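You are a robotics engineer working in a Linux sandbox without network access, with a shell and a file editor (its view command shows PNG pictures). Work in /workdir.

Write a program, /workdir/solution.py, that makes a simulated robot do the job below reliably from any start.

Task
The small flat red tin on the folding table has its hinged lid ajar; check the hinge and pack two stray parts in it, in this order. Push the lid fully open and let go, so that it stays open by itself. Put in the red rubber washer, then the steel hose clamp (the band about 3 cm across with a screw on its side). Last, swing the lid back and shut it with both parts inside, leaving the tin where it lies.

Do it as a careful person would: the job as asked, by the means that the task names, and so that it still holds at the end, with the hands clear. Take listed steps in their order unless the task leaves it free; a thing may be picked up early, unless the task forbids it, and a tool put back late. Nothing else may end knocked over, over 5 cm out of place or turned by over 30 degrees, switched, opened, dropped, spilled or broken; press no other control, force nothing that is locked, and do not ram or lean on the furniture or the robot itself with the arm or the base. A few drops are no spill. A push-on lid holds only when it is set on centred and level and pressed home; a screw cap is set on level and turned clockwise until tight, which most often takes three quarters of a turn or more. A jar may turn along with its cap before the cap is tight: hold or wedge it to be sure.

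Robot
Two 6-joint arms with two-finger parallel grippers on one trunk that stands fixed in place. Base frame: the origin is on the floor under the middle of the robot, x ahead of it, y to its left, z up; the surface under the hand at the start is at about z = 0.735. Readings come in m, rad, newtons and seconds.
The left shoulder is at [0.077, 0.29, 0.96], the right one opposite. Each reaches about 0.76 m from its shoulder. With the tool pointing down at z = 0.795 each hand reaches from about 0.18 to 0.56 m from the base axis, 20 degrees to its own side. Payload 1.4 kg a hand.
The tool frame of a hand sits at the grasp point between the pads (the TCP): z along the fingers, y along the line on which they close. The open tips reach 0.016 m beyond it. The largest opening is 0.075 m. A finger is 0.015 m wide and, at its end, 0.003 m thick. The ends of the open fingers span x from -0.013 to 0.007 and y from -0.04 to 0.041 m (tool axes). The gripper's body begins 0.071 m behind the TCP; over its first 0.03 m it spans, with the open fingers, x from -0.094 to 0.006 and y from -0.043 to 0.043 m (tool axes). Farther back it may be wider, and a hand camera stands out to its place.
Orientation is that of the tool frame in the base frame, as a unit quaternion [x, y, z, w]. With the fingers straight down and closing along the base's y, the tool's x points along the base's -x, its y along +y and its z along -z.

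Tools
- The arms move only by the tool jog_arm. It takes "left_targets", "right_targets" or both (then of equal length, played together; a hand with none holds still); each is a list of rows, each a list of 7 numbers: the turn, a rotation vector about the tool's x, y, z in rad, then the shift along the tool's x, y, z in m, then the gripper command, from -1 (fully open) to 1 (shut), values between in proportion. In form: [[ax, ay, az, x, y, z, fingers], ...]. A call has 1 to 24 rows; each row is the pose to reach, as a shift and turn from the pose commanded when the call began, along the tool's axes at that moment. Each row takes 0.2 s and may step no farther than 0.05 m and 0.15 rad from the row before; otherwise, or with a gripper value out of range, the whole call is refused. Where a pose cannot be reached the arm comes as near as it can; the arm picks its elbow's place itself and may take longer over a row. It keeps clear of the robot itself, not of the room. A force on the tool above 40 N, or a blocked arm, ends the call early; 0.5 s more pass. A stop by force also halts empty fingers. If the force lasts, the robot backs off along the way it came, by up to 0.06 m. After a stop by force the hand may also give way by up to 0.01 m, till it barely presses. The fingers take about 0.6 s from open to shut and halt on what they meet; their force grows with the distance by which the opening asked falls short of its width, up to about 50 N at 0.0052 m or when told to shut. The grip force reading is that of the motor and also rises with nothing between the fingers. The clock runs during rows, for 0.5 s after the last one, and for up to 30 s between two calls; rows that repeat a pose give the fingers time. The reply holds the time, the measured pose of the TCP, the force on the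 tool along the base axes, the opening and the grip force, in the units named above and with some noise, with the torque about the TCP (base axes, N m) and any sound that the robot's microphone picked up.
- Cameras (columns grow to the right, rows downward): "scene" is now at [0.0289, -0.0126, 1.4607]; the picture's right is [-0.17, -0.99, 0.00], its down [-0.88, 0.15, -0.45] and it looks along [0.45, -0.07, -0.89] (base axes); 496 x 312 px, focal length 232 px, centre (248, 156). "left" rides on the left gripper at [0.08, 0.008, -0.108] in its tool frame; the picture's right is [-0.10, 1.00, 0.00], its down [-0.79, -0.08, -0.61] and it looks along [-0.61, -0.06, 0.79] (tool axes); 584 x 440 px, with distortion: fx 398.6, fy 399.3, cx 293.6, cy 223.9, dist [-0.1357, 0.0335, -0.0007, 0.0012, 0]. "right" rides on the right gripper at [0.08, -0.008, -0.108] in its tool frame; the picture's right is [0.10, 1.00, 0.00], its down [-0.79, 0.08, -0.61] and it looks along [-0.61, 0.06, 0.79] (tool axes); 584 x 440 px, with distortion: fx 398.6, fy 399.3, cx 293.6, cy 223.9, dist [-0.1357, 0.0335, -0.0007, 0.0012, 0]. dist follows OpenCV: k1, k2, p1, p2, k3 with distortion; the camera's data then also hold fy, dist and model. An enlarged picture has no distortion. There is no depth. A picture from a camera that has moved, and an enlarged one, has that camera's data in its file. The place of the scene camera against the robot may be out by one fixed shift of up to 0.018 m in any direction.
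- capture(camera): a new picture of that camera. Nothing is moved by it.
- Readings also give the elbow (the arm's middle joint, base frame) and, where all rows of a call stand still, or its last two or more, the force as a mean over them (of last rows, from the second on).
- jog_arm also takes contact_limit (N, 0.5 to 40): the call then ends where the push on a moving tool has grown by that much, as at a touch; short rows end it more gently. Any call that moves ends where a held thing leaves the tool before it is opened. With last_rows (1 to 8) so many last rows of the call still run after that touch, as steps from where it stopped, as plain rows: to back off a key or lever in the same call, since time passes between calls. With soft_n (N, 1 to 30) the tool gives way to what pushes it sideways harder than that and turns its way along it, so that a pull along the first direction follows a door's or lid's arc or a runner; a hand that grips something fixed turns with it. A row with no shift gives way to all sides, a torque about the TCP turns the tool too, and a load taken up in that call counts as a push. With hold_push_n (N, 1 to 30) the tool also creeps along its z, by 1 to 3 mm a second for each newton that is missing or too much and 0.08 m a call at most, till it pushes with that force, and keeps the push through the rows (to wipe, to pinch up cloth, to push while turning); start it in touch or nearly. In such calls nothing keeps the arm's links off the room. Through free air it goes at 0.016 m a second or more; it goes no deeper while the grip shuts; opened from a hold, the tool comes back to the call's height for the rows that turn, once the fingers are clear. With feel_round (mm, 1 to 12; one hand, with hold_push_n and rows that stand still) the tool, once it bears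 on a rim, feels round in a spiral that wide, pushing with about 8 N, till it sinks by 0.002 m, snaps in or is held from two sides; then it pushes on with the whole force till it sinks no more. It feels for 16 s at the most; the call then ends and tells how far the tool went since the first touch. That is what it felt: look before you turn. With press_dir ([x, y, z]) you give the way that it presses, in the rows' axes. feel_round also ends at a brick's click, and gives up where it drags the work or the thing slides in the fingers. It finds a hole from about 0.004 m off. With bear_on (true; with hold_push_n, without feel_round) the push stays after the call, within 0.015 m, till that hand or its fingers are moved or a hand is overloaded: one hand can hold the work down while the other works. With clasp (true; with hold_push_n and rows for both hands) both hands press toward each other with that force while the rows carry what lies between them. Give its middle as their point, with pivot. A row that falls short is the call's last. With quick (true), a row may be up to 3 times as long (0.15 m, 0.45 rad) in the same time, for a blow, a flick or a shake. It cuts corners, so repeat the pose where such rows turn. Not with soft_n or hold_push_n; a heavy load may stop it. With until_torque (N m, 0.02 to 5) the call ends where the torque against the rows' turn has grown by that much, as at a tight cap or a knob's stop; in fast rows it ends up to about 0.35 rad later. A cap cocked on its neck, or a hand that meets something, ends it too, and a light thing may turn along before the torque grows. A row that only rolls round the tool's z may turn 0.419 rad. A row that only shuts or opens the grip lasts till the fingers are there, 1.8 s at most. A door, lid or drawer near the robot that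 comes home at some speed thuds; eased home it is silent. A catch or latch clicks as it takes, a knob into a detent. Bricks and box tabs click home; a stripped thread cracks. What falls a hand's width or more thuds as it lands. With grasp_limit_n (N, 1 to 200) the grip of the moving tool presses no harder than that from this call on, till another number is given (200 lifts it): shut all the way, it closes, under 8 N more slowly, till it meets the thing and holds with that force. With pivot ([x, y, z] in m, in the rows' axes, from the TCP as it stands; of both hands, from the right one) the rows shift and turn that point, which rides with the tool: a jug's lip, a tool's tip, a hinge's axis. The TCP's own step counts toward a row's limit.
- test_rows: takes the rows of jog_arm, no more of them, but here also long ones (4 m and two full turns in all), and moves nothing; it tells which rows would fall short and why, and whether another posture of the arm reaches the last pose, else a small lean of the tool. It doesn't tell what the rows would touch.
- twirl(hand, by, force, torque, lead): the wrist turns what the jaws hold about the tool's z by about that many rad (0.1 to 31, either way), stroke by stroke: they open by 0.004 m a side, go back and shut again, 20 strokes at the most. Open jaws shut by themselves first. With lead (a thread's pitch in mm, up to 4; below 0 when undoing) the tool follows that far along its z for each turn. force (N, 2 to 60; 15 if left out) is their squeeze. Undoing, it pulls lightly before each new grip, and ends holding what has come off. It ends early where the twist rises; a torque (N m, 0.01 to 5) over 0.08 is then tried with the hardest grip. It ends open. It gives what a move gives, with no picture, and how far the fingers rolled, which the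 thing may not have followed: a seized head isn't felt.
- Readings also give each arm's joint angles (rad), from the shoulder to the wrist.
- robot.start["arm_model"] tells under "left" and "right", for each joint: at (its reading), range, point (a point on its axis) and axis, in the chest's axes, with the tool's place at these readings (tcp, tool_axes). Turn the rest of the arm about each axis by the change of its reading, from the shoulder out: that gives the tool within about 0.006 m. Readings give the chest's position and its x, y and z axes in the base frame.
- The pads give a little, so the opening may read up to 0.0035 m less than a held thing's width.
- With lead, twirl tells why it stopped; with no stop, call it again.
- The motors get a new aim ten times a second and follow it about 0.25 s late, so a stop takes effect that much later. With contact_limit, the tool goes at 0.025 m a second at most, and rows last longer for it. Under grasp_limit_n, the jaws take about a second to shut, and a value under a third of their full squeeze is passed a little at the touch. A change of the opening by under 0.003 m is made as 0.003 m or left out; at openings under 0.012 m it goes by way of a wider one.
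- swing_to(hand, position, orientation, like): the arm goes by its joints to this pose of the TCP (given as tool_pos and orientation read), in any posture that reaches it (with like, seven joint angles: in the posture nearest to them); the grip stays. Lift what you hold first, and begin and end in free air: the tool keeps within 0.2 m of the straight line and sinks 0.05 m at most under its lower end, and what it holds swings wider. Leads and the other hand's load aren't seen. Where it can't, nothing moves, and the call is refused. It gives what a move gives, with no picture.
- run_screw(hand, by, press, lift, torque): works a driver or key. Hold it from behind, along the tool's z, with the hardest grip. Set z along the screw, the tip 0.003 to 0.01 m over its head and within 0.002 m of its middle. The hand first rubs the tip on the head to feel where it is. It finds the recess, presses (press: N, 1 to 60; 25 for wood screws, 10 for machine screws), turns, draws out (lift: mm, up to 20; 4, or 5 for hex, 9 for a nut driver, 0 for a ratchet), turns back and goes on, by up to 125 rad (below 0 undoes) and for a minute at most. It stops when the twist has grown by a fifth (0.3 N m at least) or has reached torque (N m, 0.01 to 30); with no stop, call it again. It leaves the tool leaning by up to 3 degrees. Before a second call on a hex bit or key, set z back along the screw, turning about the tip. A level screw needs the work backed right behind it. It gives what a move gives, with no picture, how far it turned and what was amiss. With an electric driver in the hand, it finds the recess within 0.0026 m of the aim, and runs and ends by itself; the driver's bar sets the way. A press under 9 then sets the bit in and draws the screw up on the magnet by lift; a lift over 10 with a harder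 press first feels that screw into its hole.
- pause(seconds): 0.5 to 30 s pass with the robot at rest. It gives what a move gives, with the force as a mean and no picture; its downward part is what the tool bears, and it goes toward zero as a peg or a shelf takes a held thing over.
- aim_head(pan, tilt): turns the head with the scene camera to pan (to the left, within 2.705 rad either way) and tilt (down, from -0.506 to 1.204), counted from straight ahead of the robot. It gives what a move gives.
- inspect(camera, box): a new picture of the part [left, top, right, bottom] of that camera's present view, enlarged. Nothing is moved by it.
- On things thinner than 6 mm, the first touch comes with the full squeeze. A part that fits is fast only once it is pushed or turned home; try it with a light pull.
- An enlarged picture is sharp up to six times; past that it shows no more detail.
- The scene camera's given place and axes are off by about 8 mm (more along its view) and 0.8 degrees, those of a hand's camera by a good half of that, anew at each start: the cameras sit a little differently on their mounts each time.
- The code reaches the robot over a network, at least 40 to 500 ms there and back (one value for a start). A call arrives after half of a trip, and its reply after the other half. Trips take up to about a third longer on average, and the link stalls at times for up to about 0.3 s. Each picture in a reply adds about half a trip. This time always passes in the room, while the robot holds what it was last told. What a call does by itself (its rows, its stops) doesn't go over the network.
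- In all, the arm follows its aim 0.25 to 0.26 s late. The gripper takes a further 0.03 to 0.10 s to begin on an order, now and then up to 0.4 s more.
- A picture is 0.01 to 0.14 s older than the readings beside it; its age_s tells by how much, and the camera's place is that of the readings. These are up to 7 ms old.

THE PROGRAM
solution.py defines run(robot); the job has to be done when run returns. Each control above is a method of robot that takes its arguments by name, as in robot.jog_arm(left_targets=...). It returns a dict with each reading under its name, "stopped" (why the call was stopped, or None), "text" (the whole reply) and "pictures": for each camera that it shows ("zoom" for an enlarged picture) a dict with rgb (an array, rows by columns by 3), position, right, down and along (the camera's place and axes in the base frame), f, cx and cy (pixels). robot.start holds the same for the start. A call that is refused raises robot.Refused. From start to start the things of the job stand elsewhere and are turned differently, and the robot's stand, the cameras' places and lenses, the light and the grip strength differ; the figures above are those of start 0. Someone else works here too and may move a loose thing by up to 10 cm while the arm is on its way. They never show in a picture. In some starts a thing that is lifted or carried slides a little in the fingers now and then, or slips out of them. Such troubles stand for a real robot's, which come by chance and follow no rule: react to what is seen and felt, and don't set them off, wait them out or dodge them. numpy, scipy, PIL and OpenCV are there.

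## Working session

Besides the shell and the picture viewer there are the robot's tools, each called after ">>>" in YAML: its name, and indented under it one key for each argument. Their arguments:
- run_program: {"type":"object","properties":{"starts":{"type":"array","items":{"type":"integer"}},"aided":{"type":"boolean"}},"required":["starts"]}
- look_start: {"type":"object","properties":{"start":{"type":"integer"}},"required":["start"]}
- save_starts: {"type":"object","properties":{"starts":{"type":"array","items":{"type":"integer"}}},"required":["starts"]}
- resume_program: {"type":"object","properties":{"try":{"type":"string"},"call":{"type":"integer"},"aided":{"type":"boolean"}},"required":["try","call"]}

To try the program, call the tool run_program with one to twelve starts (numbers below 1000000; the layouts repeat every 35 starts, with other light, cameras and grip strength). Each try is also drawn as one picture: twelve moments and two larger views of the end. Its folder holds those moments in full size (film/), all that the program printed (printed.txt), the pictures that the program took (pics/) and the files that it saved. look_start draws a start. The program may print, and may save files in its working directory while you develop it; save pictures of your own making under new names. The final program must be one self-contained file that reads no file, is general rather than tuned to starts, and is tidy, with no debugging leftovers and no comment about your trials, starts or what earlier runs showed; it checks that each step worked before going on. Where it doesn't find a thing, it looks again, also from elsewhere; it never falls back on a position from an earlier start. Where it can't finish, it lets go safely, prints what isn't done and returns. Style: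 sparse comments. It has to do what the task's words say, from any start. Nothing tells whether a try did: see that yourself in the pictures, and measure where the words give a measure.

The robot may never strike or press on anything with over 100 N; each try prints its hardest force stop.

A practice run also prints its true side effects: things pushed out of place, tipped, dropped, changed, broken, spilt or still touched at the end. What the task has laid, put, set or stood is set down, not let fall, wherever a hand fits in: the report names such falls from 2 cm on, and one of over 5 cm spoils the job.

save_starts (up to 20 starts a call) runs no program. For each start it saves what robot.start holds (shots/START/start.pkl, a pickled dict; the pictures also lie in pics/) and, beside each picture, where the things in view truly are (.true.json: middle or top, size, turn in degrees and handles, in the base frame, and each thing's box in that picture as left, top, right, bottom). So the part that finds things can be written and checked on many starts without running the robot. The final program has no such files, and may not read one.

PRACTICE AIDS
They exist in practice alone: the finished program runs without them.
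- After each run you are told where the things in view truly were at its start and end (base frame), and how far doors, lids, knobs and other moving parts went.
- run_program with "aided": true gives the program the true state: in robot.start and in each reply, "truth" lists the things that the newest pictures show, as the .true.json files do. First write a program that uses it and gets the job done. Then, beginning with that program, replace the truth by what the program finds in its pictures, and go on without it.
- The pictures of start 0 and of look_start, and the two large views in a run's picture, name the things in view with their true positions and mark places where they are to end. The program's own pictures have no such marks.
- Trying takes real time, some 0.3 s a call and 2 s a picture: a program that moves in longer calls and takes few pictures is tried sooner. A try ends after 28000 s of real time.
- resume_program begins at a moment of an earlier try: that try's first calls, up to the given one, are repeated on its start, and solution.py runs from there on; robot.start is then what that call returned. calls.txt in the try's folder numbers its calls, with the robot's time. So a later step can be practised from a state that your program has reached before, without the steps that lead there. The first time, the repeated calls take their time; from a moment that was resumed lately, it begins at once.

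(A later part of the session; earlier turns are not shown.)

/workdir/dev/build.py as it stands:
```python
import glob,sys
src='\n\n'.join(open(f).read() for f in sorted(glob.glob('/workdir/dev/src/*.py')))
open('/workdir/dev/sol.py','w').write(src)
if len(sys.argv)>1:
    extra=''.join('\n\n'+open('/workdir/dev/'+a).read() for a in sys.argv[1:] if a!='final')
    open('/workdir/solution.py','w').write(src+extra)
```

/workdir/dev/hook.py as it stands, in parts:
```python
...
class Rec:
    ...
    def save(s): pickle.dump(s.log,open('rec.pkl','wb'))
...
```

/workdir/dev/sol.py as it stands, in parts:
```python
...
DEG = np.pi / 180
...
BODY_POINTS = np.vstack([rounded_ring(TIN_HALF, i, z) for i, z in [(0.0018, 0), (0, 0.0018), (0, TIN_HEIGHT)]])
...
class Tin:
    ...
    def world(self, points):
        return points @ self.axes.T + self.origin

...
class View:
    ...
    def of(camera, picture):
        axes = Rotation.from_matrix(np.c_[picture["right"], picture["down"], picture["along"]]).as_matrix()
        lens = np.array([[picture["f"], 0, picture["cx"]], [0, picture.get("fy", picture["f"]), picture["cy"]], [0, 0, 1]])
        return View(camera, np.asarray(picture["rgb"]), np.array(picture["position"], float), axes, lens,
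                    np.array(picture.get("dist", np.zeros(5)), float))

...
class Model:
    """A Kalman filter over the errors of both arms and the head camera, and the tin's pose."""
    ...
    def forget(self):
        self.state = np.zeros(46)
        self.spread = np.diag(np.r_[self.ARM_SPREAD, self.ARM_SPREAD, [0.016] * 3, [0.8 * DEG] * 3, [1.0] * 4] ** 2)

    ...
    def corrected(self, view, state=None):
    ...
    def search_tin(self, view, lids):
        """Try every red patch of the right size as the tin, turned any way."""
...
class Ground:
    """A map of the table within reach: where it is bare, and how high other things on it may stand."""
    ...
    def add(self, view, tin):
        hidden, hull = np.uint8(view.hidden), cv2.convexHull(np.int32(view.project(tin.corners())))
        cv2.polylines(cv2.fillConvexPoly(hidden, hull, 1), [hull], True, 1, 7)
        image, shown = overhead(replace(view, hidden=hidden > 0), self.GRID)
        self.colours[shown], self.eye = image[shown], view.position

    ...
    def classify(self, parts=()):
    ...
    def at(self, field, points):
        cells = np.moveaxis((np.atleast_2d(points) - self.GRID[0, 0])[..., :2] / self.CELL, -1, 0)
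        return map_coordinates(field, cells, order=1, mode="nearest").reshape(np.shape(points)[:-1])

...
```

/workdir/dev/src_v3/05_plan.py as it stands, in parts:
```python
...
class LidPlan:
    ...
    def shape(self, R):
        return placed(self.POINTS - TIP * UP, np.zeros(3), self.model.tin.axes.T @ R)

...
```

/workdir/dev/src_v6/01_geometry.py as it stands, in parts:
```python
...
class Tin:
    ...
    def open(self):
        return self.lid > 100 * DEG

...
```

View /tmp/v.png

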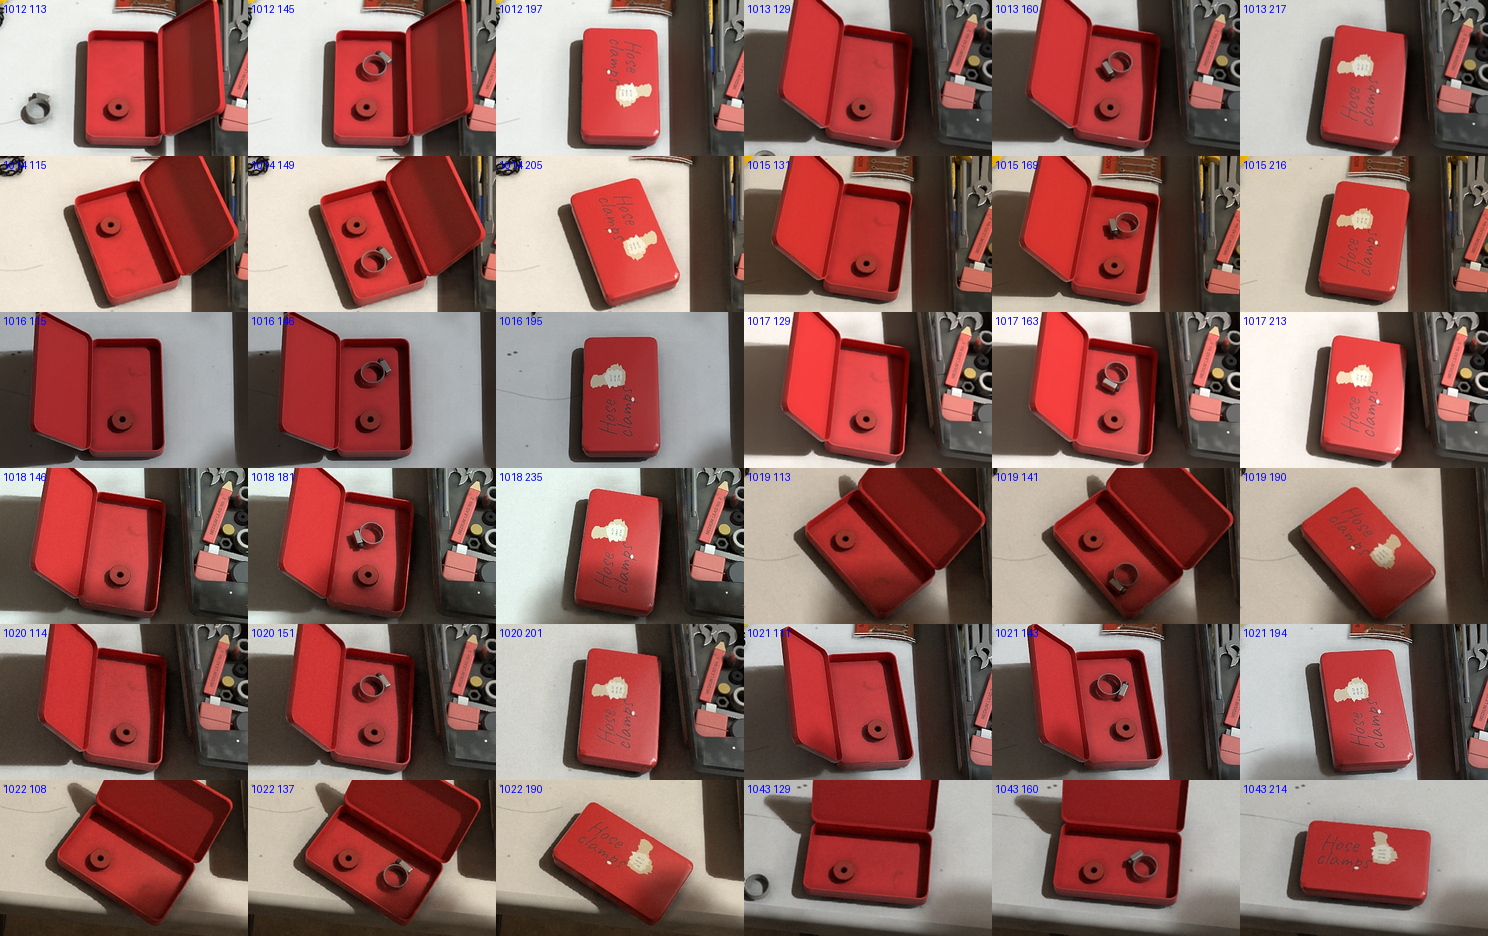

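>>> run_program:
  starts: [1023,1024,1025,1026,1027,1028,1029,1030,1031,1032,1033,1034]

```text
start 1023: the program ran to its end; ended at 370 s after 172 calls; force stops 0; side effects: none; picture: runs/043_start1023/film.png
truly, at the start (base frame, m): red tin lid middle [0.446, -0.047, 0.781], turned to 44.7 degrees (shut 0.0, open 130.0); new washer middle [0.314, 0.222, 0.738], turned 16.0 degrees; hose clamp tin middle [0.447, -0.059, 0.744], turned 5.0 degrees; hose clamp middle [0.454, 0.121, 0.739], turned 66.0 degrees; rubber eraser block middle [0.415, -0.166, 0.747], turned -10.0 degrees; rubber stopper middle [0.413, -0.199, 0.746], turned 0.0 degrees; square key middle [0.436, -0.184, 0.742], turned -101.0 degrees; dark nut middle [0.448, -0.183, 0.741], turned 0.0 degrees; steel coupler middle [0.452, -0.202, 0.744], turned 0.0 degrees; brass slug middle [0.464, -0.185, 0.741], turned 0.0 degrees; flux brush middle [0.477, -0.145, 0.741], turned 3.0 degrees; carpenter pencil middle [0.479, -0.175, 0.741], turned -18.0 degrees; rubber washer middle [0.48, -0.2, 0.74], turned 0.0 degrees; large socket middle [0.499, -0.201, 0.748], turned 0.0 degrees; green cap middle [0.424, -0.319, 0.744], turned 0.0 degrees; pocket screwdriver middle [0.483, -0.307, 0.744], turned -4.0 degrees
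truly, at the end (base frame, m): red tin lid middle [0.447, -0.059, 0.755], turned to -0.0 degrees (shut 0.0, open 130.0); new washer middle [0.422, -0.072, 0.742], turned -16.0 degrees; hose clamp tin middle [0.447, -0.059, 0.744], turned 5.0 degrees; hose clamp middle [0.472, -0.052, 0.743], turned 83.0 degrees; left tool box latch middle [0.357, -0.485, 0.924], turned to 84.0 degrees (shut 0.0, open 100.0); parts dish middle [0.472, -0.465, 0.83], turned 1.0 degrees; green cap middle [0.424, -0.319, 0.744], turned 0.0 degrees; cotter pin middle [0.489, -0.48, 0.822], turned 13.0 degrees; pocket screwdriver middle [0.483, -0.307, 0.744], turned -4.0 degrees; bagged brass nuts middle [0.478, -0.522, 0.825], turned 1.0 degrees; rubber stopper middle [0.413, -0.199, 0.746], turned 0.0 degrees; steel spacer middle [0.497, -0.325, 0.741], turned 0.0 degrees; steel ferrule middle [0.495, -0.296, 0.742], turned 0.0 degrees; steel coupler middle [0.452, -0.202, 0.744], turned 0.0 degrees; rubber eraser block middle [0.415, -0.166, 0.747], turned -10.0 degrees; square key middle [0.436, -0.184, 0.742], turned -101.0 degrees
truly, parts that move: red tin lid turns from 0 (shut) to 130 (open) degrees: 44.7 at the start, -0 to 130 on the way, -0 at the end; left tool box latch turns from 0 (shut) to 100 (open) degrees: 84 at the start, 84 to 84 on the way, 84 at the end; large roller wheel turns from 0 (shut) to 360 (open) degrees: 0.7 at the start, 0.7 to 0.7 on the way, 0.7 at the end
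Done: both parts are in the tin and its lid is shut.

start 1024: the program ran to its end; ended at 359 s after 177 calls; force stops 0; side effects: none; picture: runs/043_start1024/film.png
truly, at the start (base frame, m): red tin lid middle [0.462, -0.022, 0.781], turned to 44.7 degrees (shut 0.0, open 130.0); new washer middle [0.397, 0.109, 0.738], turned 175.0 degrees; hose clamp tin middle [0.458, -0.033, 0.744], turned -19.0 degrees; hose clamp middle [0.314, 0.132, 0.739], turned -39.0 degrees; flapper chain middle [0.515, 0.088, 0.738], turned -90.0 degrees; rubber eraser block middle [0.415, -0.166, 0.747], turned -10.0 degrees; rubber stopper middle [0.413, -0.199, 0.746], turned 0.0 degrees; square key middle [0.436, -0.184, 0.742], turned -101.0 degrees; toilet flapper middle [0.588, 0.09, 0.754], turned -23.0 degrees; dark nut middle [0.448, -0.183, 0.741], turned 0.0 degrees; steel coupler middle [0.452, -0.202, 0.744], turned 0.0 degrees; brass slug middle [0.464, -0.185, 0.741], turned 0.0 degrees; flux brush middle [0.477, -0.145, 0.741], turned 3.0 degrees; carpenter pencil middle [0.479, -0.175, 0.741], turned -18.0 degrees; rubber washer middle [0.48, -0.2, 0.74], turned 0.0 degrees; bagged supply tube middle [0.596, 0.259, 0.745], turned -2.0 degrees
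truly, at the end (base frame, m): red tin lid middle [0.459, -0.033, 0.755], turned to -0.0 degrees (shut 0.0, open 130.0); new washer middle [0.439, -0.024, 0.742], turned 165.0 degrees; hose clamp tin middle [0.459, -0.033, 0.744], turned -19.0 degrees; hose clamp middle [0.48, -0.053, 0.743], turned -114.0 degrees; left tool box latch middle [0.357, -0.485, 0.924], turned to 84.0 degrees (shut 0.0, open 100.0); parts dish middle [0.472, -0.465, 0.83], turned 1.0 degrees; green cap middle [0.424, -0.319, 0.744], turned 0.0 degrees; bagged brass nuts middle [0.478, -0.522, 0.825], turned 1.0 degrees; pocket screwdriver middle [0.483, -0.307, 0.744], turned -4.0 degrees; rubber stopper middle [0.413, -0.199, 0.746], turned 0.0 degrees; steel spacer middle [0.497, -0.325, 0.741], turned 0.0 degrees; steel ferrule middle [0.495, -0.296, 0.742], turned 0.0 degrees; steel coupler middle [0.452, -0.202, 0.744], turned 0.0 degrees; rubber eraser block middle [0.415, -0.166, 0.747], turned -10.0 degrees; square key middle [0.436, -0.184, 0.742], turned -101.0 degrees; dark nut middle [0.448, -0.183, 0.741], turned 0.0 degrees
truly, parts that move: red tin lid turns from 0 (shut) to 130 (open) degrees: 44.7 at the start, -0 to 130 on the way, -0 at the end; left tool box latch turns from 0 (shut) to 100 (open) degrees: 84 at the start, 84 to 84 on the way, 84 at the end; large roller wheel turns from 0 (shut) to 360 (open) degrees: 0.7 at the start, 0.7 to 0.7 on the way, 0.7 at the end
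Done: both parts are in the tin and its lid is shut.

start 1025: the program ran to its end; ended at 333 s after 166 calls; force stops 0; side effects: none; picture: runs/043_start1025/film.png
truly, at the start (base frame, m): red tin lid middle [0.338, -0.044, 0.781], turned to 44.7 degrees (shut 0.0, open 130.0); new washer middle [0.295, 0.074, 0.738], turned -18.0 degrees; hose clamp tin middle [0.331, -0.035, 0.744], turned -142.0 degrees; hose clamp middle [0.368, 0.132, 0.739], turned -64.0 degrees; rubber eraser block middle [0.365, -0.166, 0.747], turned -10.0 degrees; rubber stopper middle [0.363, -0.199, 0.746], turned 0.0 degrees; square key middle [0.386, -0.184, 0.742], turned -101.0 degrees; dark nut middle [0.398, -0.183, 0.741], turned 0.0 degrees; steel coupler middle [0.402, -0.202, 0.744], turned 0.0 degrees; brass slug middle [0.414, -0.185, 0.741], turned 0.0 degrees; flux brush middle [0.427, -0.145, 0.741], turned 3.0 degrees; carpenter pencil middle [0.429, -0.175, 0.741], turned -18.0 degrees; rubber washer middle [0.43, -0.2, 0.74], turned 0.0 degrees; large socket middle [0.449, -0.201, 0.748], turned 0.0 degrees; green cap middle [0.374, -0.319, 0.744], turned 0.0 degrees; pocket screwdriver middle [0.433, -0.307, 0.744], turned -4.0 degrees
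truly, at the end (base frame, m): red tin lid middle [0.331, -0.035, 0.755], turned to -0.0 degrees (shut 0.0, open 130.0); new washer middle [0.351, -0.024, 0.742], turned -30.0 degrees; hose clamp tin middle [0.331, -0.035, 0.744], turned -142.0 degrees; hose clamp middle [0.305, -0.044, 0.743], turned -64.0 degrees; left tool box latch middle [0.307, -0.485, 0.924], turned to 84.0 degrees (shut 0.0, open 100.0); screw packet middle [0.419, -0.454, 0.825], turned 4.0 degrees; parts dish middle [0.422, -0.465, 0.83], turned 1.0 degrees; cotter pin middle [0.439, -0.48, 0.822], turned 13.0 degrees; green cap middle [0.374, -0.319, 0.744], turned 0.0 degrees; bagged brass nuts middle [0.428, -0.522, 0.825], turned 1.0 degrees; pocket screwdriver middle [0.433, -0.307, 0.744], turned -4.0 degrees; rubber stopper middle [0.363, -0.199, 0.746], turned 0.0 degrees; steel spacer middle [0.447, -0.325, 0.741], turned 0.0 degrees; steel ferrule middle [0.445, -0.296, 0.742], turned 0.0 degrees; steel coupler middle [0.402, -0.202, 0.744], turned 0.0 degrees; rivet sachet middle [0.537, -0.475, 0.845], turned -98.0 degrees
truly, parts that move: red tin lid turns from 0 (shut) to 130 (open) degrees: 44.7 at the start, -0 to 130 on the way, -0 at the end; left tool box latch turns from 0 (shut) to 100 (open) degrees: 84 at the start, 84 to 84 on the way, 84 at the end; large roller wheel turns from 0 (shut) to 360 (open) degrees: 0.7 at the start, 0.7 to 0.7 on the way, 0.7 at the end
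Done: both parts are in the tin and its lid is shut.

start 1026: the program ran to its end; ended at 349 s after 94 calls; force stops 0; side effects: none; picture: runs/043_start1026/film.png
truly, at the start (base frame, m): red tin lid middle [0.375, 0.031, 0.781], turned to 44.6 degrees (shut 0.0, open 130.0); new washer middle [0.316, 0.156, 0.738], turned 169.0 degrees; hose clamp tin middle [0.367, 0.023, 0.744], turned -46.0 degrees; hose clamp middle [0.34, 0.211, 0.739], turned 131.0 degrees; rubber eraser block middle [0.415, -0.116, 0.747], turned -10.0 degrees; rubber stopper middle [0.413, -0.149, 0.746], turned 0.0 degrees; square key middle [0.436, -0.134, 0.742], turned -101.0 degrees; dark nut middle [0.448, -0.133, 0.741], turned 0.0 degrees; steel coupler middle [0.452, -0.152, 0.744], turned 0.0 degrees; brass slug middle [0.464, -0.135, 0.741], turned 0.0 degrees; flux brush middle [0.477, -0.095, 0.741], turned 3.0 degrees; carpenter pencil middle [0.479, -0.125, 0.741], turned -18.0 degrees; rubber washer middle [0.48, -0.15, 0.74], turned 0.0 degrees; large socket middle [0.499, -0.151, 0.748], turned 0.0 degrees; flapper chain middle [0.515, 0.138, 0.738], turned -90.0 degrees; green cap middle [0.424, -0.269, 0.744], turned 0.0 degrees
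truly, at the end (base frame, m): red tin lid middle [0.375, 0.031, 0.781], turned to 44.6 degrees (shut 0.0, open 130.0); new washer middle [0.316, 0.156, 0.738], turned 169.0 degrees; hose clamp tin middle [0.367, 0.023, 0.744], turned -46.0 degrees; hose clamp middle [0.34, 0.211, 0.739], turned 131.0 degrees; left tool box latch middle [0.357, -0.435, 0.924], turned to 84.0 degrees (shut 0.0, open 100.0); parts dish middle [0.472, -0.415, 0.83], turned 1.0 degrees; bagged brass nuts middle [0.478, -0.472, 0.825], turned 1.0 degrees; green cap middle [0.424, -0.269, 0.744], turned 0.0 degrees; bagged slip washers middle [0.472, -0.531, 0.826], turned 6.0 degrees; pocket screwdriver middle [0.483, -0.257, 0.744], turned -4.0 degrees; rivet sachet middle [0.587, -0.425, 0.845], turned -98.0 degrees; steel spacer middle [0.497, -0.275, 0.741], turned 0.0 degrees; putty tub lid middle [0.588, -0.421, 0.841], turned 0.0 degrees; rubber stopper middle [0.413, -0.149, 0.746], turned 0.0 degrees; steel ferrule middle [0.495, -0.246, 0.742], turned 0.0 degrees; sealant can cap middle [0.58, -0.527, 0.908], turned 0.0 degrees
truly, parts that move: red tin lid turns from 0 (shut) to 130 (open) degrees: 44.6 at the start, 44.6 to 44.6 on the way, 44.6 at the end; large roller wheel turns from 0 (shut) to 360 (open) degrees: 0.7 at the start, 0.7 to 0.7 on the way, 0.7 at the end; left tool box latch turns from 0 (shut) to 100 (open) degrees: 84 at the start, 84 to 84 on the way, 84 at the end
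Backing off: there is no room for the hands at the lid
Backing off: there is no room for the hands at the lid
Backing off: there is no room for the hands at the lid
Backing off: there is no room for the hands at the lid
Backing off: there is no room for the hands at the lid
Backing off: there is no room for the hands at the lid
Backing off: there is no room for the hands at the lid
Backing off: there is no room for the hands at the lid
Backing off: there is no room for the hands at the lid
Backing off: there is no room for the hands at the lid
Not done: open the lid, put in the washer, put in the hose clamp, shut the lid

start 1027: the program ran to its end; ended at 441 s after 213 calls; force stops 0; side effects: none; picture: runs/043_start1027/film.png
truly, at the start (base frame, m): red tin lid middle [0.426, -0.123, 0.781], turned to 45.0 degrees (shut 0.0, open 130.0); new washer middle [0.435, -0.049, 0.738], turned -51.0 degrees; hose clamp tin middle [0.425, -0.134, 0.744], turned -5.0 degrees; hose clamp middle [0.355, 0.125, 0.739], turned 138.0 degrees; rubber stopper middle [0.413, -0.249, 0.746], turned 0.0 degrees; rubber eraser block middle [0.415, -0.216, 0.747], turned -10.0 degrees; steel coupler middle [0.452, -0.252, 0.744], turned 0.0 degrees; square key middle [0.436, -0.234, 0.742], turned -101.0 degrees; dark nut middle [0.448, -0.233, 0.741], turned 0.0 degrees; green cap middle [0.424, -0.369, 0.744], turned 0.0 degrees; brass slug middle [0.464, -0.235, 0.741], turned 0.0 degrees; rubber washer middle [0.48, -0.25, 0.74], turned 0.0 degrees; pocket screwdriver middle [0.483, -0.357, 0.744], turned -4.0 degrees; large socket middle [0.499, -0.251, 0.748], turned 0.0 degrees; bright nut middle [0.412, -0.389, 0.741], turned 0.0 degrees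; carpenter pencil middle [0.479, -0.225, 0.741], turned -18.0 degrees
truly, at the end (base frame, m): red tin lid middle [0.426, -0.134, 0.755], turned to -0.0 degrees (shut 0.0, open 130.0); hose clamp tin middle [0.426, -0.134, 0.744], turned -5.0 degrees; left tool box latch middle [0.357, -0.535, 0.924], turned to 84.0 degrees (shut 0.0, open 100.0); green cap middle [0.424, -0.369, 0.744], turned 0.0 degrees; rubber stopper middle [0.413, -0.249, 0.746], turned 0.0 degrees; parts dish middle [0.472, -0.515, 0.83], turned 1.0 degrees; rubber eraser block middle [0.415, -0.216, 0.747], turned -10.0 degrees; pocket screwdriver middle [0.483, -0.357, 0.744], turned -4.0 degrees; steel coupler middle [0.452, -0.252, 0.744], turned 0.0 degrees; square key middle [0.436, -0.234, 0.742], turned -101.0 degrees; dark nut middle [0.448, -0.233, 0.741], turned 0.0 degrees; brass slug middle [0.464, -0.235, 0.741], turned 0.0 degrees; steel ferrule middle [0.495, -0.346, 0.742], turned 0.0 degrees; steel spacer middle [0.497, -0.375, 0.741], turned 0.0 degrees; rubber washer middle [0.48, -0.25, 0.74], turned 0.0 degrees; large socket middle [0.499, -0.251, 0.748], turned 0.0 degrees
truly, parts that move: red tin lid turns from 0 (shut) to 130 (open) degrees: 45 at the start, -0 to 130 on the way, -0 at the end; left tool box latch turns from 0 (shut) to 100 (open) degrees: 84 at the start, 84 to 84 on the way, 84 at the end; large roller wheel turns from 0 (shut) to 360 (open) degrees: 0.7 at the start, 0.7 to 0.7 on the way, 0.7 at the end
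Done: both parts are in the tin and its lid is shut.

start 1028: the program ran to its end; ended at 350 s after 171 calls; force stops 0; side effects: none; picture: runs/043_start1028/film.png
truly, at the start (base frame, m): red tin lid middle [0.366, -0.024, 0.781], turned to 44.7 degrees (shut 0.0, open 130.0); new washer middle [0.311, 0.155, 0.738], turned 109.0 degrees; hose clamp tin middle [0.369, -0.035, 0.744], turned 14.0 degrees; hose clamp middle [0.374, 0.194, 0.739], turned -71.0 degrees; rubber eraser block middle [0.365, -0.166, 0.747], turned -10.0 degrees; rubber stopper middle [0.363, -0.199, 0.746], turned 0.0 degrees; square key middle [0.386, -0.184, 0.742], turned -101.0 degrees; flux brush middle [0.427, -0.145, 0.741], turned 3.0 degrees; steel coupler middle [0.402, -0.202, 0.744], turned 0.0 degrees; carpenter pencil middle [0.429, -0.175, 0.741], turned -18.0 degrees; flapper chain middle [0.465, 0.088, 0.738], turned -90.0 degrees; toilet flapper middle [0.538, 0.09, 0.754], turned -23.0 degrees; yellow pencil middle [0.512, -0.141, 0.744], turned -177.0 degrees; green cap middle [0.374, -0.319, 0.744], turned 0.0 degrees; pocket screwdriver middle [0.433, -0.307, 0.744], turned -4.0 degrees; bagged supply tube middle [0.546, 0.259, 0.745], turned -2.0 degrees
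truly, at the end (base frame, m): red tin lid middle [0.368, -0.033, 0.755], turned to -0.0 degrees (shut 0.0, open 130.0); new washer middle [0.343, -0.037, 0.742], turned 78.0 degrees; hose clamp tin middle [0.368, -0.033, 0.744], turned 14.0 degrees; hose clamp middle [0.388, -0.031, 0.743], turned -100.0 degrees; left tool box latch middle [0.307, -0.485, 0.924], turned to 84.0 degrees (shut 0.0, open 100.0); screw packet middle [0.419, -0.454, 0.825], turned 4.0 degrees; parts dish middle [0.422, -0.465, 0.83], turned 1.0 degrees; cotter pin middle [0.439, -0.48, 0.822], turned 13.0 degrees; green cap middle [0.374, -0.319, 0.744], turned 0.0 degrees; bright nut middle [0.362, -0.339, 0.741], turned 0.0 degrees; bagged brass nuts middle [0.428, -0.522, 0.825], turned 1.0 degrees; pocket screwdriver middle [0.433, -0.307, 0.744], turned -4.0 degrees; rubber stopper middle [0.363, -0.199, 0.746], turned 0.0 degrees; steel spacer middle [0.447, -0.325, 0.741], turned 0.0 degrees; steel ferrule middle [0.445, -0.296, 0.742], turned 0.0 degrees; steel coupler middle [0.402, -0.202, 0.744], turned 0.0 degrees
truly, parts that move: red tin lid turns from 0 (shut) to 130 (open) degrees: 44.7 at the start, -0 to 130 on the way, -0 at the end; left tool box latch turns from 0 (shut) to 100 (open) degrees: 84 at the start, 84 to 84 on the way, 84 at the end; large roller wheel turns from 0 (shut) to 360 (open) degrees: 0.7 at the start, 0.7 to 0.7 on the way, 0.7 at the end
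Done: both parts are in the tin and its lid is shut.

start 1029: the program ran to its end; ended at 405 s after 183 calls; force stops 0; side effects: none; picture: runs/043_start1029/film.png
truly, at the start (base frame, m): red tin lid middle [0.405, -0.061, 0.781], turned to 44.7 degrees (shut 0.0, open 130.0); new washer middle [0.31, 0.055, 0.738], turned 172.0 degrees; hose clamp tin middle [0.401, -0.05, 0.744], turned -161.0 degrees; hose clamp middle [0.431, 0.043, 0.739], turned -54.0 degrees; rubber eraser block middle [0.365, -0.166, 0.747], turned -10.0 degrees; rubber stopper middle [0.363, -0.199, 0.746], turned 0.0 degrees; square key middle [0.386, -0.184, 0.742], turned -101.0 degrees; dark nut middle [0.398, -0.183, 0.741], turned 0.0 degrees; steel coupler middle [0.402, -0.202, 0.744], turned 0.0 degrees; brass slug middle [0.414, -0.185, 0.741], turned 0.0 degrees; carpenter pencil middle [0.429, -0.175, 0.741], turned -18.0 degrees; flux brush middle [0.427, -0.145, 0.741], turned 3.0 degrees; flapper chain middle [0.465, 0.088, 0.738], turned -90.0 degrees; rubber washer middle [0.43, -0.2, 0.74], turned 0.0 degrees; large socket middle [0.449, -0.201, 0.748], turned 0.0 degrees; green cap middle [0.374, -0.319, 0.744], turned 0.0 degrees
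truly, at the end (base frame, m): red tin lid middle [0.403, -0.05, 0.755], turned to -0.0 degrees (shut 0.0, open 130.0); new washer middle [0.381, -0.061, 0.742], turned 153.0 degrees; hose clamp tin middle [0.403, -0.05, 0.744], turned -161.0 degrees; hose clamp middle [0.422, -0.038, 0.743], turned -87.0 degrees; left tool box latch middle [0.307, -0.485, 0.924], turned to 84.0 degrees (shut 0.0, open 100.0); screw packet middle [0.419, -0.454, 0.825], turned 4.0 degrees; parts dish middle [0.422, -0.465, 0.83], turned 1.0 degrees; cotter pin middle [0.439, -0.48, 0.822], turned 13.0 degrees; green cap middle [0.373, -0.319, 0.744], turned 0.0 degrees; bagged brass nuts middle [0.428, -0.522, 0.825], turned 1.0 degrees; pocket screwdriver middle [0.433, -0.307, 0.744], turned -4.0 degrees; rubber stopper middle [0.363, -0.199, 0.746], turned 0.0 degrees; steel spacer middle [0.447, -0.325, 0.741], turned 0.0 degrees; steel ferrule middle [0.445, -0.296, 0.742], turned 0.0 degrees; steel coupler middle [0.402, -0.202, 0.744], turned 0.0 degrees; rivet sachet middle [0.537, -0.475, 0.845], turned -98.0 degrees
truly, parts that move: red tin lid turns from 0 (shut) to 130 (open) degrees: 44.7 at the start, -0 to 130 on the way, -0 at the end; left tool box latch turns from 0 (shut) to 100 (open) degrees: 84 at the start, 84 to 84 on the way, 84 at the end; large roller wheel turns from 0 (shut) to 360 (open) degrees: 0.7 at the start, 0.7 to 0.7 on the way, 0.7 at the end
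Backing off: the hose clamp is not where it was
Done: both parts are in the tin and its lid is shut.

start 1030: the program ran to its end; ended at 621 s after 307 calls; force stops 0; side effects: none; picture: runs/043_start1030/film.png
truly, at the start (base frame, m): red tin lid middle [0.426, -0.073, 0.781], turned to 45.0 degrees (shut 0.0, open 130.0); new washer middle [0.406, 0.061, 0.738], turned -56.0 degrees; hose clamp tin middle [0.425, -0.084, 0.744], turned -5.0 degrees; hose clamp middle [0.355, 0.144, 0.739], turned -1.0 degrees; flapper chain middle [0.515, 0.088, 0.738], turned -90.0 degrees; rubber eraser block middle [0.415, -0.166, 0.747], turned -10.0 degrees; rubber stopper middle [0.413, -0.199, 0.746], turned 0.0 degrees; square key middle [0.436, -0.184, 0.742], turned -101.0 degrees; dark nut middle [0.448, -0.183, 0.741], turned 0.0 degrees; steel coupler middle [0.452, -0.202, 0.744], turned 0.0 degrees; brass slug middle [0.464, -0.185, 0.741], turned 0.0 degrees; toilet flapper middle [0.588, 0.09, 0.754], turned -23.0 degrees; carpenter pencil middle [0.479, -0.175, 0.741], turned -18.0 degrees; flux brush middle [0.477, -0.145, 0.741], turned 3.0 degrees; green cap middle [0.424, -0.319, 0.744], turned 0.0 degrees; left tool box latch middle [0.357, -0.485, 0.924], turned to 84.0 degrees (shut 0.0, open 100.0)
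truly, at the end (base frame, m): red tin lid middle [0.428, -0.083, 0.755], turned to -0.0 degrees (shut 0.0, open 130.0); new washer middle [0.404, -0.081, 0.742], turned -40.0 degrees; hose clamp tin middle [0.428, -0.083, 0.744], turned -5.0 degrees; hose clamp middle [0.455, -0.084, 0.743], turned -73.0 degrees; left tool box latch middle [0.357, -0.485, 0.924], turned to 84.0 degrees (shut 0.0, open 100.0); parts dish middle [0.472, -0.465, 0.83], turned 1.0 degrees; green cap middle [0.424, -0.319, 0.744], turned 0.0 degrees; bagged brass nuts middle [0.478, -0.522, 0.825], turned 1.0 degrees; pocket screwdriver middle [0.483, -0.307, 0.744], turned -4.0 degrees; rubber stopper middle [0.413, -0.199, 0.746], turned 0.0 degrees; steel spacer middle [0.497, -0.325, 0.741], turned 0.0 degrees; steel ferrule middle [0.495, -0.296, 0.742], turned 0.0 degrees; rubber eraser block middle [0.415, -0.166, 0.747], turned -10.0 degrees; steel coupler middle [0.452, -0.202, 0.744], turned 0.0 degrees; square key middle [0.436, -0.184, 0.742], turned -101.0 degrees; dark nut middle [0.448, -0.183, 0.741], turned 0.0 degrees
truly, parts that move: red tin lid turns from 0 (shut) to 130 (open) degrees: 45 at the start, -0 to 130 on the way, -0 at the end; left tool box latch turns from 0 (shut) to 100 (open) degrees: 84 at the start, 84 to 84 on the way, 84 at the end; large roller wheel turns from 0 (shut) to 360 (open) degrees: 0.7 at the start, 0.7 to 0.7 on the way, 0.7 at the end
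Backing off: the washer is not where it was
Done: both parts are in the tin and its lid is shut.

start 1031: the program ran to its end; ended at 384 s after 198 calls; force stops 0; side effects: none; picture: runs/043_start1031/film.png
truly, at the start (base frame, m): red tin lid middle [0.46, -0.028, 0.781], turned to 44.7 degrees (shut 0.0, open 130.0); new washer middle [0.44, 0.107, 0.738], turned -73.0 degrees; hose clamp tin middle [0.457, -0.039, 0.744], turned -16.0 degrees; hose clamp middle [0.391, 0.107, 0.739], turned 61.0 degrees; flapper chain middle [0.565, 0.088, 0.738], turned -90.0 degrees; rubber eraser block middle [0.465, -0.166, 0.747], turned -10.0 degrees; rubber stopper middle [0.463, -0.199, 0.746], turned 0.0 degrees; square key middle [0.486, -0.184, 0.742], turned -101.0 degrees; toilet flapper middle [0.638, 0.09, 0.754], turned -23.0 degrees; dark nut middle [0.498, -0.183, 0.741], turned 0.0 degrees; steel coupler middle [0.502, -0.202, 0.744], turned 0.0 degrees; brass slug middle [0.514, -0.185, 0.741], turned 0.0 degrees; flux brush middle [0.527, -0.145, 0.741], turned 3.0 degrees; carpenter pencil middle [0.529, -0.175, 0.741], turned -18.0 degrees; rubber washer middle [0.53, -0.2, 0.74], turned 0.0 degrees; bagged supply tube middle [0.646, 0.259, 0.745], turned -2.0 degrees
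truly, at the end (base frame, m): red tin lid middle [0.457, -0.039, 0.755], turned to -0.0 degrees (shut 0.0, open 130.0); new washer middle [0.433, -0.039, 0.742], turned -94.0 degrees; hose clamp tin middle [0.457, -0.039, 0.744], turned -16.0 degrees; hose clamp middle [0.484, -0.048, 0.743], turned 36.0 degrees; left tool box latch middle [0.407, -0.485, 0.924], turned to 84.0 degrees (shut 0.0, open 100.0); parts dish middle [0.522, -0.465, 0.83], turned 1.0 degrees; green cap middle [0.474, -0.319, 0.744], turned 0.0 degrees; rubber stopper middle [0.463, -0.199, 0.746], turned 0.0 degrees; pocket screwdriver middle [0.533, -0.307, 0.744], turned -4.0 degrees; rubber eraser block middle [0.465, -0.166, 0.747], turned -10.0 degrees; steel coupler middle [0.502, -0.202, 0.744], turned 0.0 degrees; square key middle [0.486, -0.184, 0.742], turned -101.0 degrees; steel ferrule middle [0.545, -0.296, 0.742], turned 0.0 degrees; steel spacer middle [0.547, -0.325, 0.741], turned 0.0 degrees; dark nut middle [0.498, -0.183, 0.741], turned 0.0 degrees; brass slug middle [0.514, -0.185, 0.741], turned 0.0 degrees
truly, parts that move: red tin lid turns from 0 (shut) to 130 (open) degrees: 44.7 at the start, -0 to 130 on the way, -0 at the end; left tool box latch turns from 0 (shut) to 100 (open) degrees: 84 at the start, 84 to 84 on the way, 84 at the end; large roller wheel turns from 0 (shut) to 360 (open) degrees: 0.7 at the start, 0.7 to 0.7 on the way, 0.7 at the end
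Backing off: the right arm did not get through (stopped in row 6 (right hand): the held thing left the tool; the commanded pose is now the measured one)
Done: both parts are in the tin and its lid is shut.

start 1032: the program ran to its end; ended at 456 s after 192 calls; force stops 0; side effects: none; picture: runs/043_start1032/film.png
truly, at the start (base frame, m): red tin lid middle [0.462, -0.031, 0.781], turned to 44.7 degrees (shut 0.0, open 130.0); new washer middle [0.521, 0.185, 0.738], turned -32.0 degrees; hose clamp tin middle [0.464, -0.042, 0.744], turned 10.0 degrees; hose clamp middle [0.452, 0.067, 0.739], turned -104.0 degrees; flapper chain middle [0.565, 0.088, 0.738], turned -90.0 degrees; rubber eraser block middle [0.465, -0.166, 0.747], turned -10.0 degrees; rubber stopper middle [0.463, -0.199, 0.746], turned 0.0 degrees; square key middle [0.486, -0.184, 0.742], turned -101.0 degrees; dark nut middle [0.498, -0.183, 0.741], turned 0.0 degrees; toilet flapper middle [0.638, 0.09, 0.754], turned -23.0 degrees; steel coupler middle [0.502, -0.202, 0.744], turned 0.0 degrees; brass slug middle [0.514, -0.185, 0.741], turned 0.0 degrees; flux brush middle [0.527, -0.145, 0.741], turned 3.0 degrees; carpenter pencil middle [0.529, -0.175, 0.741], turned -18.0 degrees; rubber washer middle [0.53, -0.2, 0.74], turned 0.0 degrees; bagged supply tube middle [0.646, 0.259, 0.745], turned -2.0 degrees
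truly, at the end (base frame, m): red tin lid middle [0.464, -0.041, 0.755], turned to -0.0 degrees (shut 0.0, open 130.0); new washer middle [0.442, -0.046, 0.742], turned -86.0 degrees; hose clamp tin middle [0.464, -0.041, 0.744], turned 10.0 degrees; hose clamp middle [0.486, -0.04, 0.743], turned -103.0 degrees; left tool box latch middle [0.407, -0.485, 0.924], turned to 84.0 degrees (shut 0.0, open 100.0); parts dish middle [0.522, -0.465, 0.83], turned 1.0 degrees; green cap middle [0.474, -0.319, 0.744], turned 0.0 degrees; rubber stopper middle [0.463, -0.199, 0.746], turned 0.0 degrees; pocket screwdriver middle [0.533, -0.307, 0.744], turned -4.0 degrees; bagged brass nuts middle [0.528, -0.522, 0.825], turned 1.0 degrees; rubber eraser block middle [0.465, -0.166, 0.747], turned -10.0 degrees; steel coupler middle [0.502, -0.202, 0.744], turned 0.0 degrees; square key middle [0.486, -0.184, 0.742], turned -101.0 degrees; steel ferrule middle [0.545, -0.296, 0.742], turned 0.0 degrees; steel spacer middle [0.547, -0.325, 0.741], turned 0.0 degrees; dark nut middle [0.498, -0.183, 0.741], turned 0.0 degrees
truly, parts that move: red tin lid turns from 0 (shut) to 130 (open) degrees: 44.7 at the start, -0 to 130 on the way, -0 at the end; large roller wheel turns from 0 (shut) to 360 (open) degrees: 0.7 at the start, 0.7 to 0.7 on the way, 0.7 at the end; left tool box latch turns from 0 (shut) to 100 (open) degrees: 84 at the start, 84 to 84 on the way, 84 at the end
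Backing off: the washer is not where it was
Done: both parts are in the tin and its lid is shut.

start 1033: the program ran to its end; ended at 359 s after 178 calls; force stops 0; side effects: none; picture: runs/043_start1033/film.png
truly, at the start (base frame, m): red tin lid middle [0.493, -0.02, 0.781], turned to 44.7 degrees (shut 0.0, open 130.0); new washer middle [0.476, 0.174, 0.738], turned -112.0 degrees; hose clamp tin middle [0.482, -0.024, 0.744], turned -69.0 degrees; hose clamp middle [0.501, 0.112, 0.739], turned 96.0 degrees; rubber eraser block middle [0.465, -0.166, 0.747], turned -10.0 degrees; rubber stopper middle [0.463, -0.199, 0.746], turned 0.0 degrees; square key middle [0.486, -0.184, 0.742], turned -101.0 degrees; dark nut middle [0.498, -0.183, 0.741], turned 0.0 degrees; steel coupler middle [0.502, -0.202, 0.744], turned 0.0 degrees; brass slug middle [0.514, -0.185, 0.741], turned 0.0 degrees; flux brush middle [0.527, -0.145, 0.741], turned 3.0 degrees; carpenter pencil middle [0.529, -0.175, 0.741], turned -18.0 degrees; rubber washer middle [0.53, -0.2, 0.74], turned 0.0 degrees; large socket middle [0.549, -0.201, 0.748], turned 0.0 degrees; green cap middle [0.474, -0.319, 0.744], turned 0.0 degrees; pocket screwdriver middle [0.533, -0.307, 0.744], turned -4.0 degrees
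truly, at the end (base frame, m): red tin lid middle [0.483, -0.023, 0.755], turned to -0.0 degrees (shut 0.0, open 130.0); hose clamp tin middle [0.483, -0.023, 0.744], turned -68.0 degrees; left tool box latch middle [0.407, -0.485, 0.924], turned to 84.0 degrees (shut 0.0, open 100.0); parts dish middle [0.522, -0.465, 0.83], turned 1.0 degrees; green cap middle [0.474, -0.319, 0.744], turned 0.0 degrees; rubber stopper middle [0.463, -0.199, 0.746], turned 0.0 degrees; pocket screwdriver middle [0.533, -0.307, 0.744], turned -4.0 degrees; bagged brass nuts middle [0.528, -0.522, 0.825], turned 1.0 degrees; rubber eraser block middle [0.465, -0.166, 0.747], turned -10.0 degrees; steel coupler middle [0.502, -0.202, 0.744], turned 0.0 degrees; square key middle [0.486, -0.184, 0.742], turned -101.0 degrees; steel ferrule middle [0.545, -0.296, 0.742], turned 0.0 degrees; steel spacer middle [0.547, -0.325, 0.741], turned 0.0 degrees; dark nut middle [0.498, -0.183, 0.741], turned 0.0 degrees; brass slug middle [0.514, -0.185, 0.741], turned 0.0 degrees; rubber washer middle [0.53, -0.2, 0.74], turned 0.0 degrees
truly, parts that move: red tin lid turns from 0 (shut) to 130 (open) degrees: 44.7 at the start, -0 to 130 on the way, -0 at the end; large roller wheel turns from 0 (shut) to 360 (open) degrees: 0.7 at the start, 0.7 to 0.7 on the way, 0.7 at the end; left tool box latch turns from 0 (shut) to 100 (open) degrees: 84 at the start, 84 to 84 on the way, 84 at the end
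Done: both parts are in the tin and its lid is shut.

start 1034: the program ran to its end; ended at 382 s after 178 calls; force stops 0; side effects: none; picture: runs/043_start1034/film.png
truly, at the start (base frame, m): red tin lid middle [0.383, -0.028, 0.781], turned to 44.7 degrees (shut 0.0, open 130.0); new washer middle [0.459, 0.124, 0.738], turned -10.0 degrees; hose clamp tin middle [0.384, -0.016, 0.744], turned 173.0 degrees; hose clamp middle [0.51, -0.016, 0.739], turned 26.0 degrees; rubber eraser block middle [0.415, -0.166, 0.747], turned -10.0 degrees; rubber stopper middle [0.413, -0.199, 0.746], turned 0.0 degrees; square key middle [0.436, -0.184, 0.742], turned -101.0 degrees; dark nut middle [0.448, -0.183, 0.741], turned 0.0 degrees; steel coupler middle [0.452, -0.202, 0.744], turned 0.0 degrees; brass slug middle [0.464, -0.185, 0.741], turned 0.0 degrees; flux brush middle [0.477, -0.145, 0.741], turned 3.0 degrees; carpenter pencil middle [0.479, -0.175, 0.741], turned -18.0 degrees; rubber washer middle [0.48, -0.2, 0.74], turned 0.0 degrees; large socket middle [0.499, -0.201, 0.748], turned 0.0 degrees; green cap middle [0.424, -0.319, 0.744], turned 0.0 degrees; pocket screwdriver middle [0.483, -0.307, 0.744], turned -4.0 degrees
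truly, at the end (base frame, m): red tin lid middle [0.385, -0.018, 0.755], turned to -0.0 degrees (shut 0.0, open 130.0); new washer middle [0.411, -0.011, 0.742], turned -28.0 degrees; hose clamp tin middle [0.385, -0.018, 0.744], turned 173.0 degrees; hose clamp middle [0.361, -0.016, 0.743], turned -9.0 degrees; left tool box latch middle [0.357, -0.485, 0.924], turned to 84.0 degrees (shut 0.0, open 100.0); parts dish middle [0.472, -0.465, 0.83], turned 1.0 degrees; green cap middle [0.424, -0.319, 0.744], turned 0.0 degrees; pocket screwdriver middle [0.483, -0.307, 0.744], turned -4.0 degrees; bagged brass nuts middle [0.478, -0.522, 0.825], turned 1.0 degrees; rubber stopper middle [0.413, -0.199, 0.746], turned 0.0 degrees; rubber eraser block middle [0.415, -0.166, 0.747], turned -10.0 degrees; steel coupler middle [0.452, -0.202, 0.744], turned 0.0 degrees; steel ferrule middle [0.495, -0.296, 0.742], turned 0.0 degrees; steel spacer middle [0.497, -0.325, 0.741], turned 0.0 degrees; square key middle [0.436, -0.184, 0.742], turned -101.0 degrees; dark nut middle [0.448, -0.183, 0.741], turned 0.0 degrees
truly, parts that move: red tin lid turns from 0 (shut) to 130 (open) degrees: 44.7 at the start, -0 to 130 on the way, -0 at the end; left tool box latch turns from 0 (shut) to 100 (open) degrees: 84 at the start, 84 to 84 on the way, 84 at the end; large roller wheel turns from 0 (shut) to 360 (open) degrees: 0.7 at the start, 0.7 to 0.7 on the way, 0.7 at the end
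Backing off: the hose clamp is not where it was
Done: both parts are in the tin and its lid is shut.
```

```bash
cd /workdir; grep -H lidplan runs/*_start{11,46,151,186}/log.txt 2>/dev/null | grep '>130' | cut -c1-150; echo; cat runs/03[2-6]_*/log.txt | grep lidplan | awk '{split($2,a,"->"); c=substr($3,2); print a[2], c}' | sort -k1,1n -k2,2nr | awk '{n[$1]++; if(n[$1]<=14) s[$1]=s[$1]" "$2} END{for(k in s) print k, n[k], s[k]}'; ls runs/043_start1026/pics | grep png | sed -n 14,30p | tr '\n' ' '; python - <<'E'
from PIL import Image
import glob
fs=sorted(glob.glob('runs/043_start1026/pics/*_zoom.png'))
im=Image.new('RGB',(1488,624))
for i,f in enumerate(fs[4:10]): im.paste(Image.open(f).convert('RGB').resize((496,312)),((i%3)*496,(i//3)*312))
im.save('/tmp/v.png')
E
```

```text
runs/024_start11/log.txt:lidplan 44->130 c2.0 P l [ 16 162] lean38@ 172 x@ 101 H r [ 58 -21] lean34@ -28 x@-116
runs/031_start151/log.txt:lidplan 44->130 c2.7 P l [4 0] lean26@-156 x@  87 H r [ 50 -34] lean34@ -27 x@-117
runs/036_start186/log.txt:lidplan 44->130 c2.4 P l [ 8 34] lean34@-150 x@ 109 H r [ 52 -32] lean36@ -14 x@-104

0 47  0.0 0.0 0.0 0.0 0.0 0.0 0.0 0.0 0.0 0.0 0.0 0.0 0.0 0.0
55 49  3.0 2.8 2.4 2.4 2.4 2.3 2.3 2.1 1.9 1.6 1.6 1.6 1.6 1.5
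130 60  111.0 110.6 110.3 109.7 109.5 109.2 109.1 109.0 108.8 108.8 8.0 8.0 7.8 7.3
027_right.png 030_right.png 033_right.png 035_right.png 038_right.png 040_right.png 043_zoom.png 044_zoom.png 045_zoom.png 046_zoom.png 047_zoom.png 048_zoom.png 049_zoom.png 050_zoom.png 052_zoom.png 053_zoom.png 054_zoom.png 
```

View /tmp/v.png

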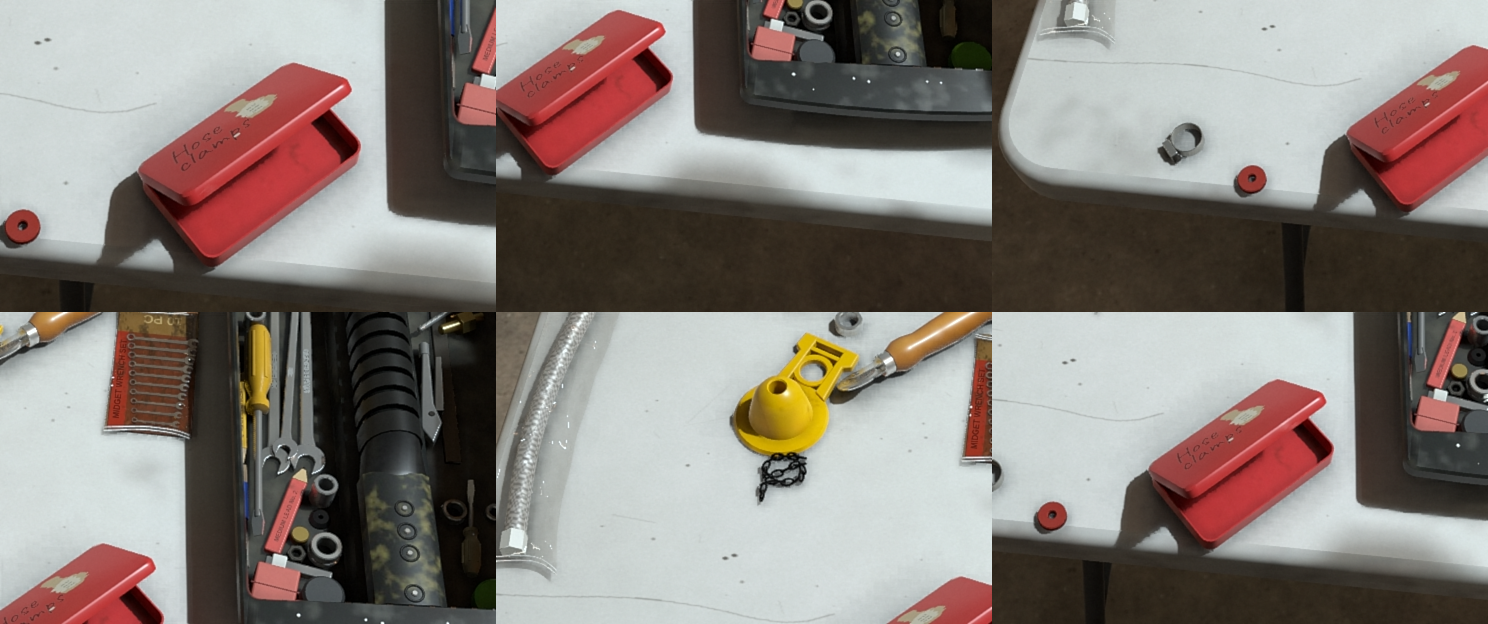

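```bash
cd /workdir/dev; python build.py hook.py >/dev/null; cp ../solution.py /tmp/devbuild.py; python build.py final; cat > t35.py <<'E'
import sys,glob,json,os,pickle
from sol import *
from PIL import Image
def load(f):
    j=json.load(open(f[:-4]+'.json')); j['rgb']=np.array(Image.open(f).convert('RGB')); v=View.of('scene',j); v.hidden=np.zeros(v.rgb.shape[:2],bool); return v
def ground_of(d):
    n=sorted(int(os.path.basename(f)[:3]) for f in glob.glob(d+'/pics/*_zoom.png'))
    groups=[]
    for a in n:
        if groups and a-groups[-1][-1]<=2: groups[-1].append(a)
        else: groups.append([a])
    g=[g for g in groups if len(g)>=6][0]
    V=[load('%s/pics/%03d_zoom.png'%(d,a)) for a in g[:7]]
    m=Model.__new__(Model); m.forget(); m.search_tin(V[0],[45*DEG])
    G=Ground()
    for v in V[2:7]: G.add(m.corrected(v),m.tin)
    return G,m.tin
def draw(G,tin):
    G.classify()
    im=np.uint8(np.clip(np.nan_to_num(G.colours),0,255)); im2=im.copy()
    im2[G.levels[0][1]<0]=(0,160,0); m=G.levels[1][1]<0; im2[m]=im2[m]//2+np.uint8([0,0,127])
    pts=np.int32((tin.world(BODY_POINTS[:20])-G.GRID[0,0])[:,1::-1]/G.CELL)
    for i in (im,im2): cv2.polylines(i,[pts],True,(255,0,255),1)
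    return np.hstack([i[100:330,90:390][::-1,::-1] for i in (im,im2)])
if __name__=='__main__':
    G,tin=ground_of('/workdir/runs/043_start1026'); print(tin)
    Image.fromarray(draw(G,tin)).resize((1200,460),0).save('/tmp/v.png')
    print(G.at(G.levels[1][1],tin.world(BODY_POINTS[:20])).round(3))
E
python t35.py
```

```text
Tin(x=np.float64(0.37602758033925304), y=np.float64(0.027474374382323922), yaw=np.float64(5.472319366080712), lid=np.float64(0.7661816581470594))
[0.091 0.093 0.096 0.098 0.101 0.183 0.184 0.186 0.186 0.185 0.156 0.154
 0.152 0.15  0.147 0.052 0.051 0.05  0.051 0.052]
```

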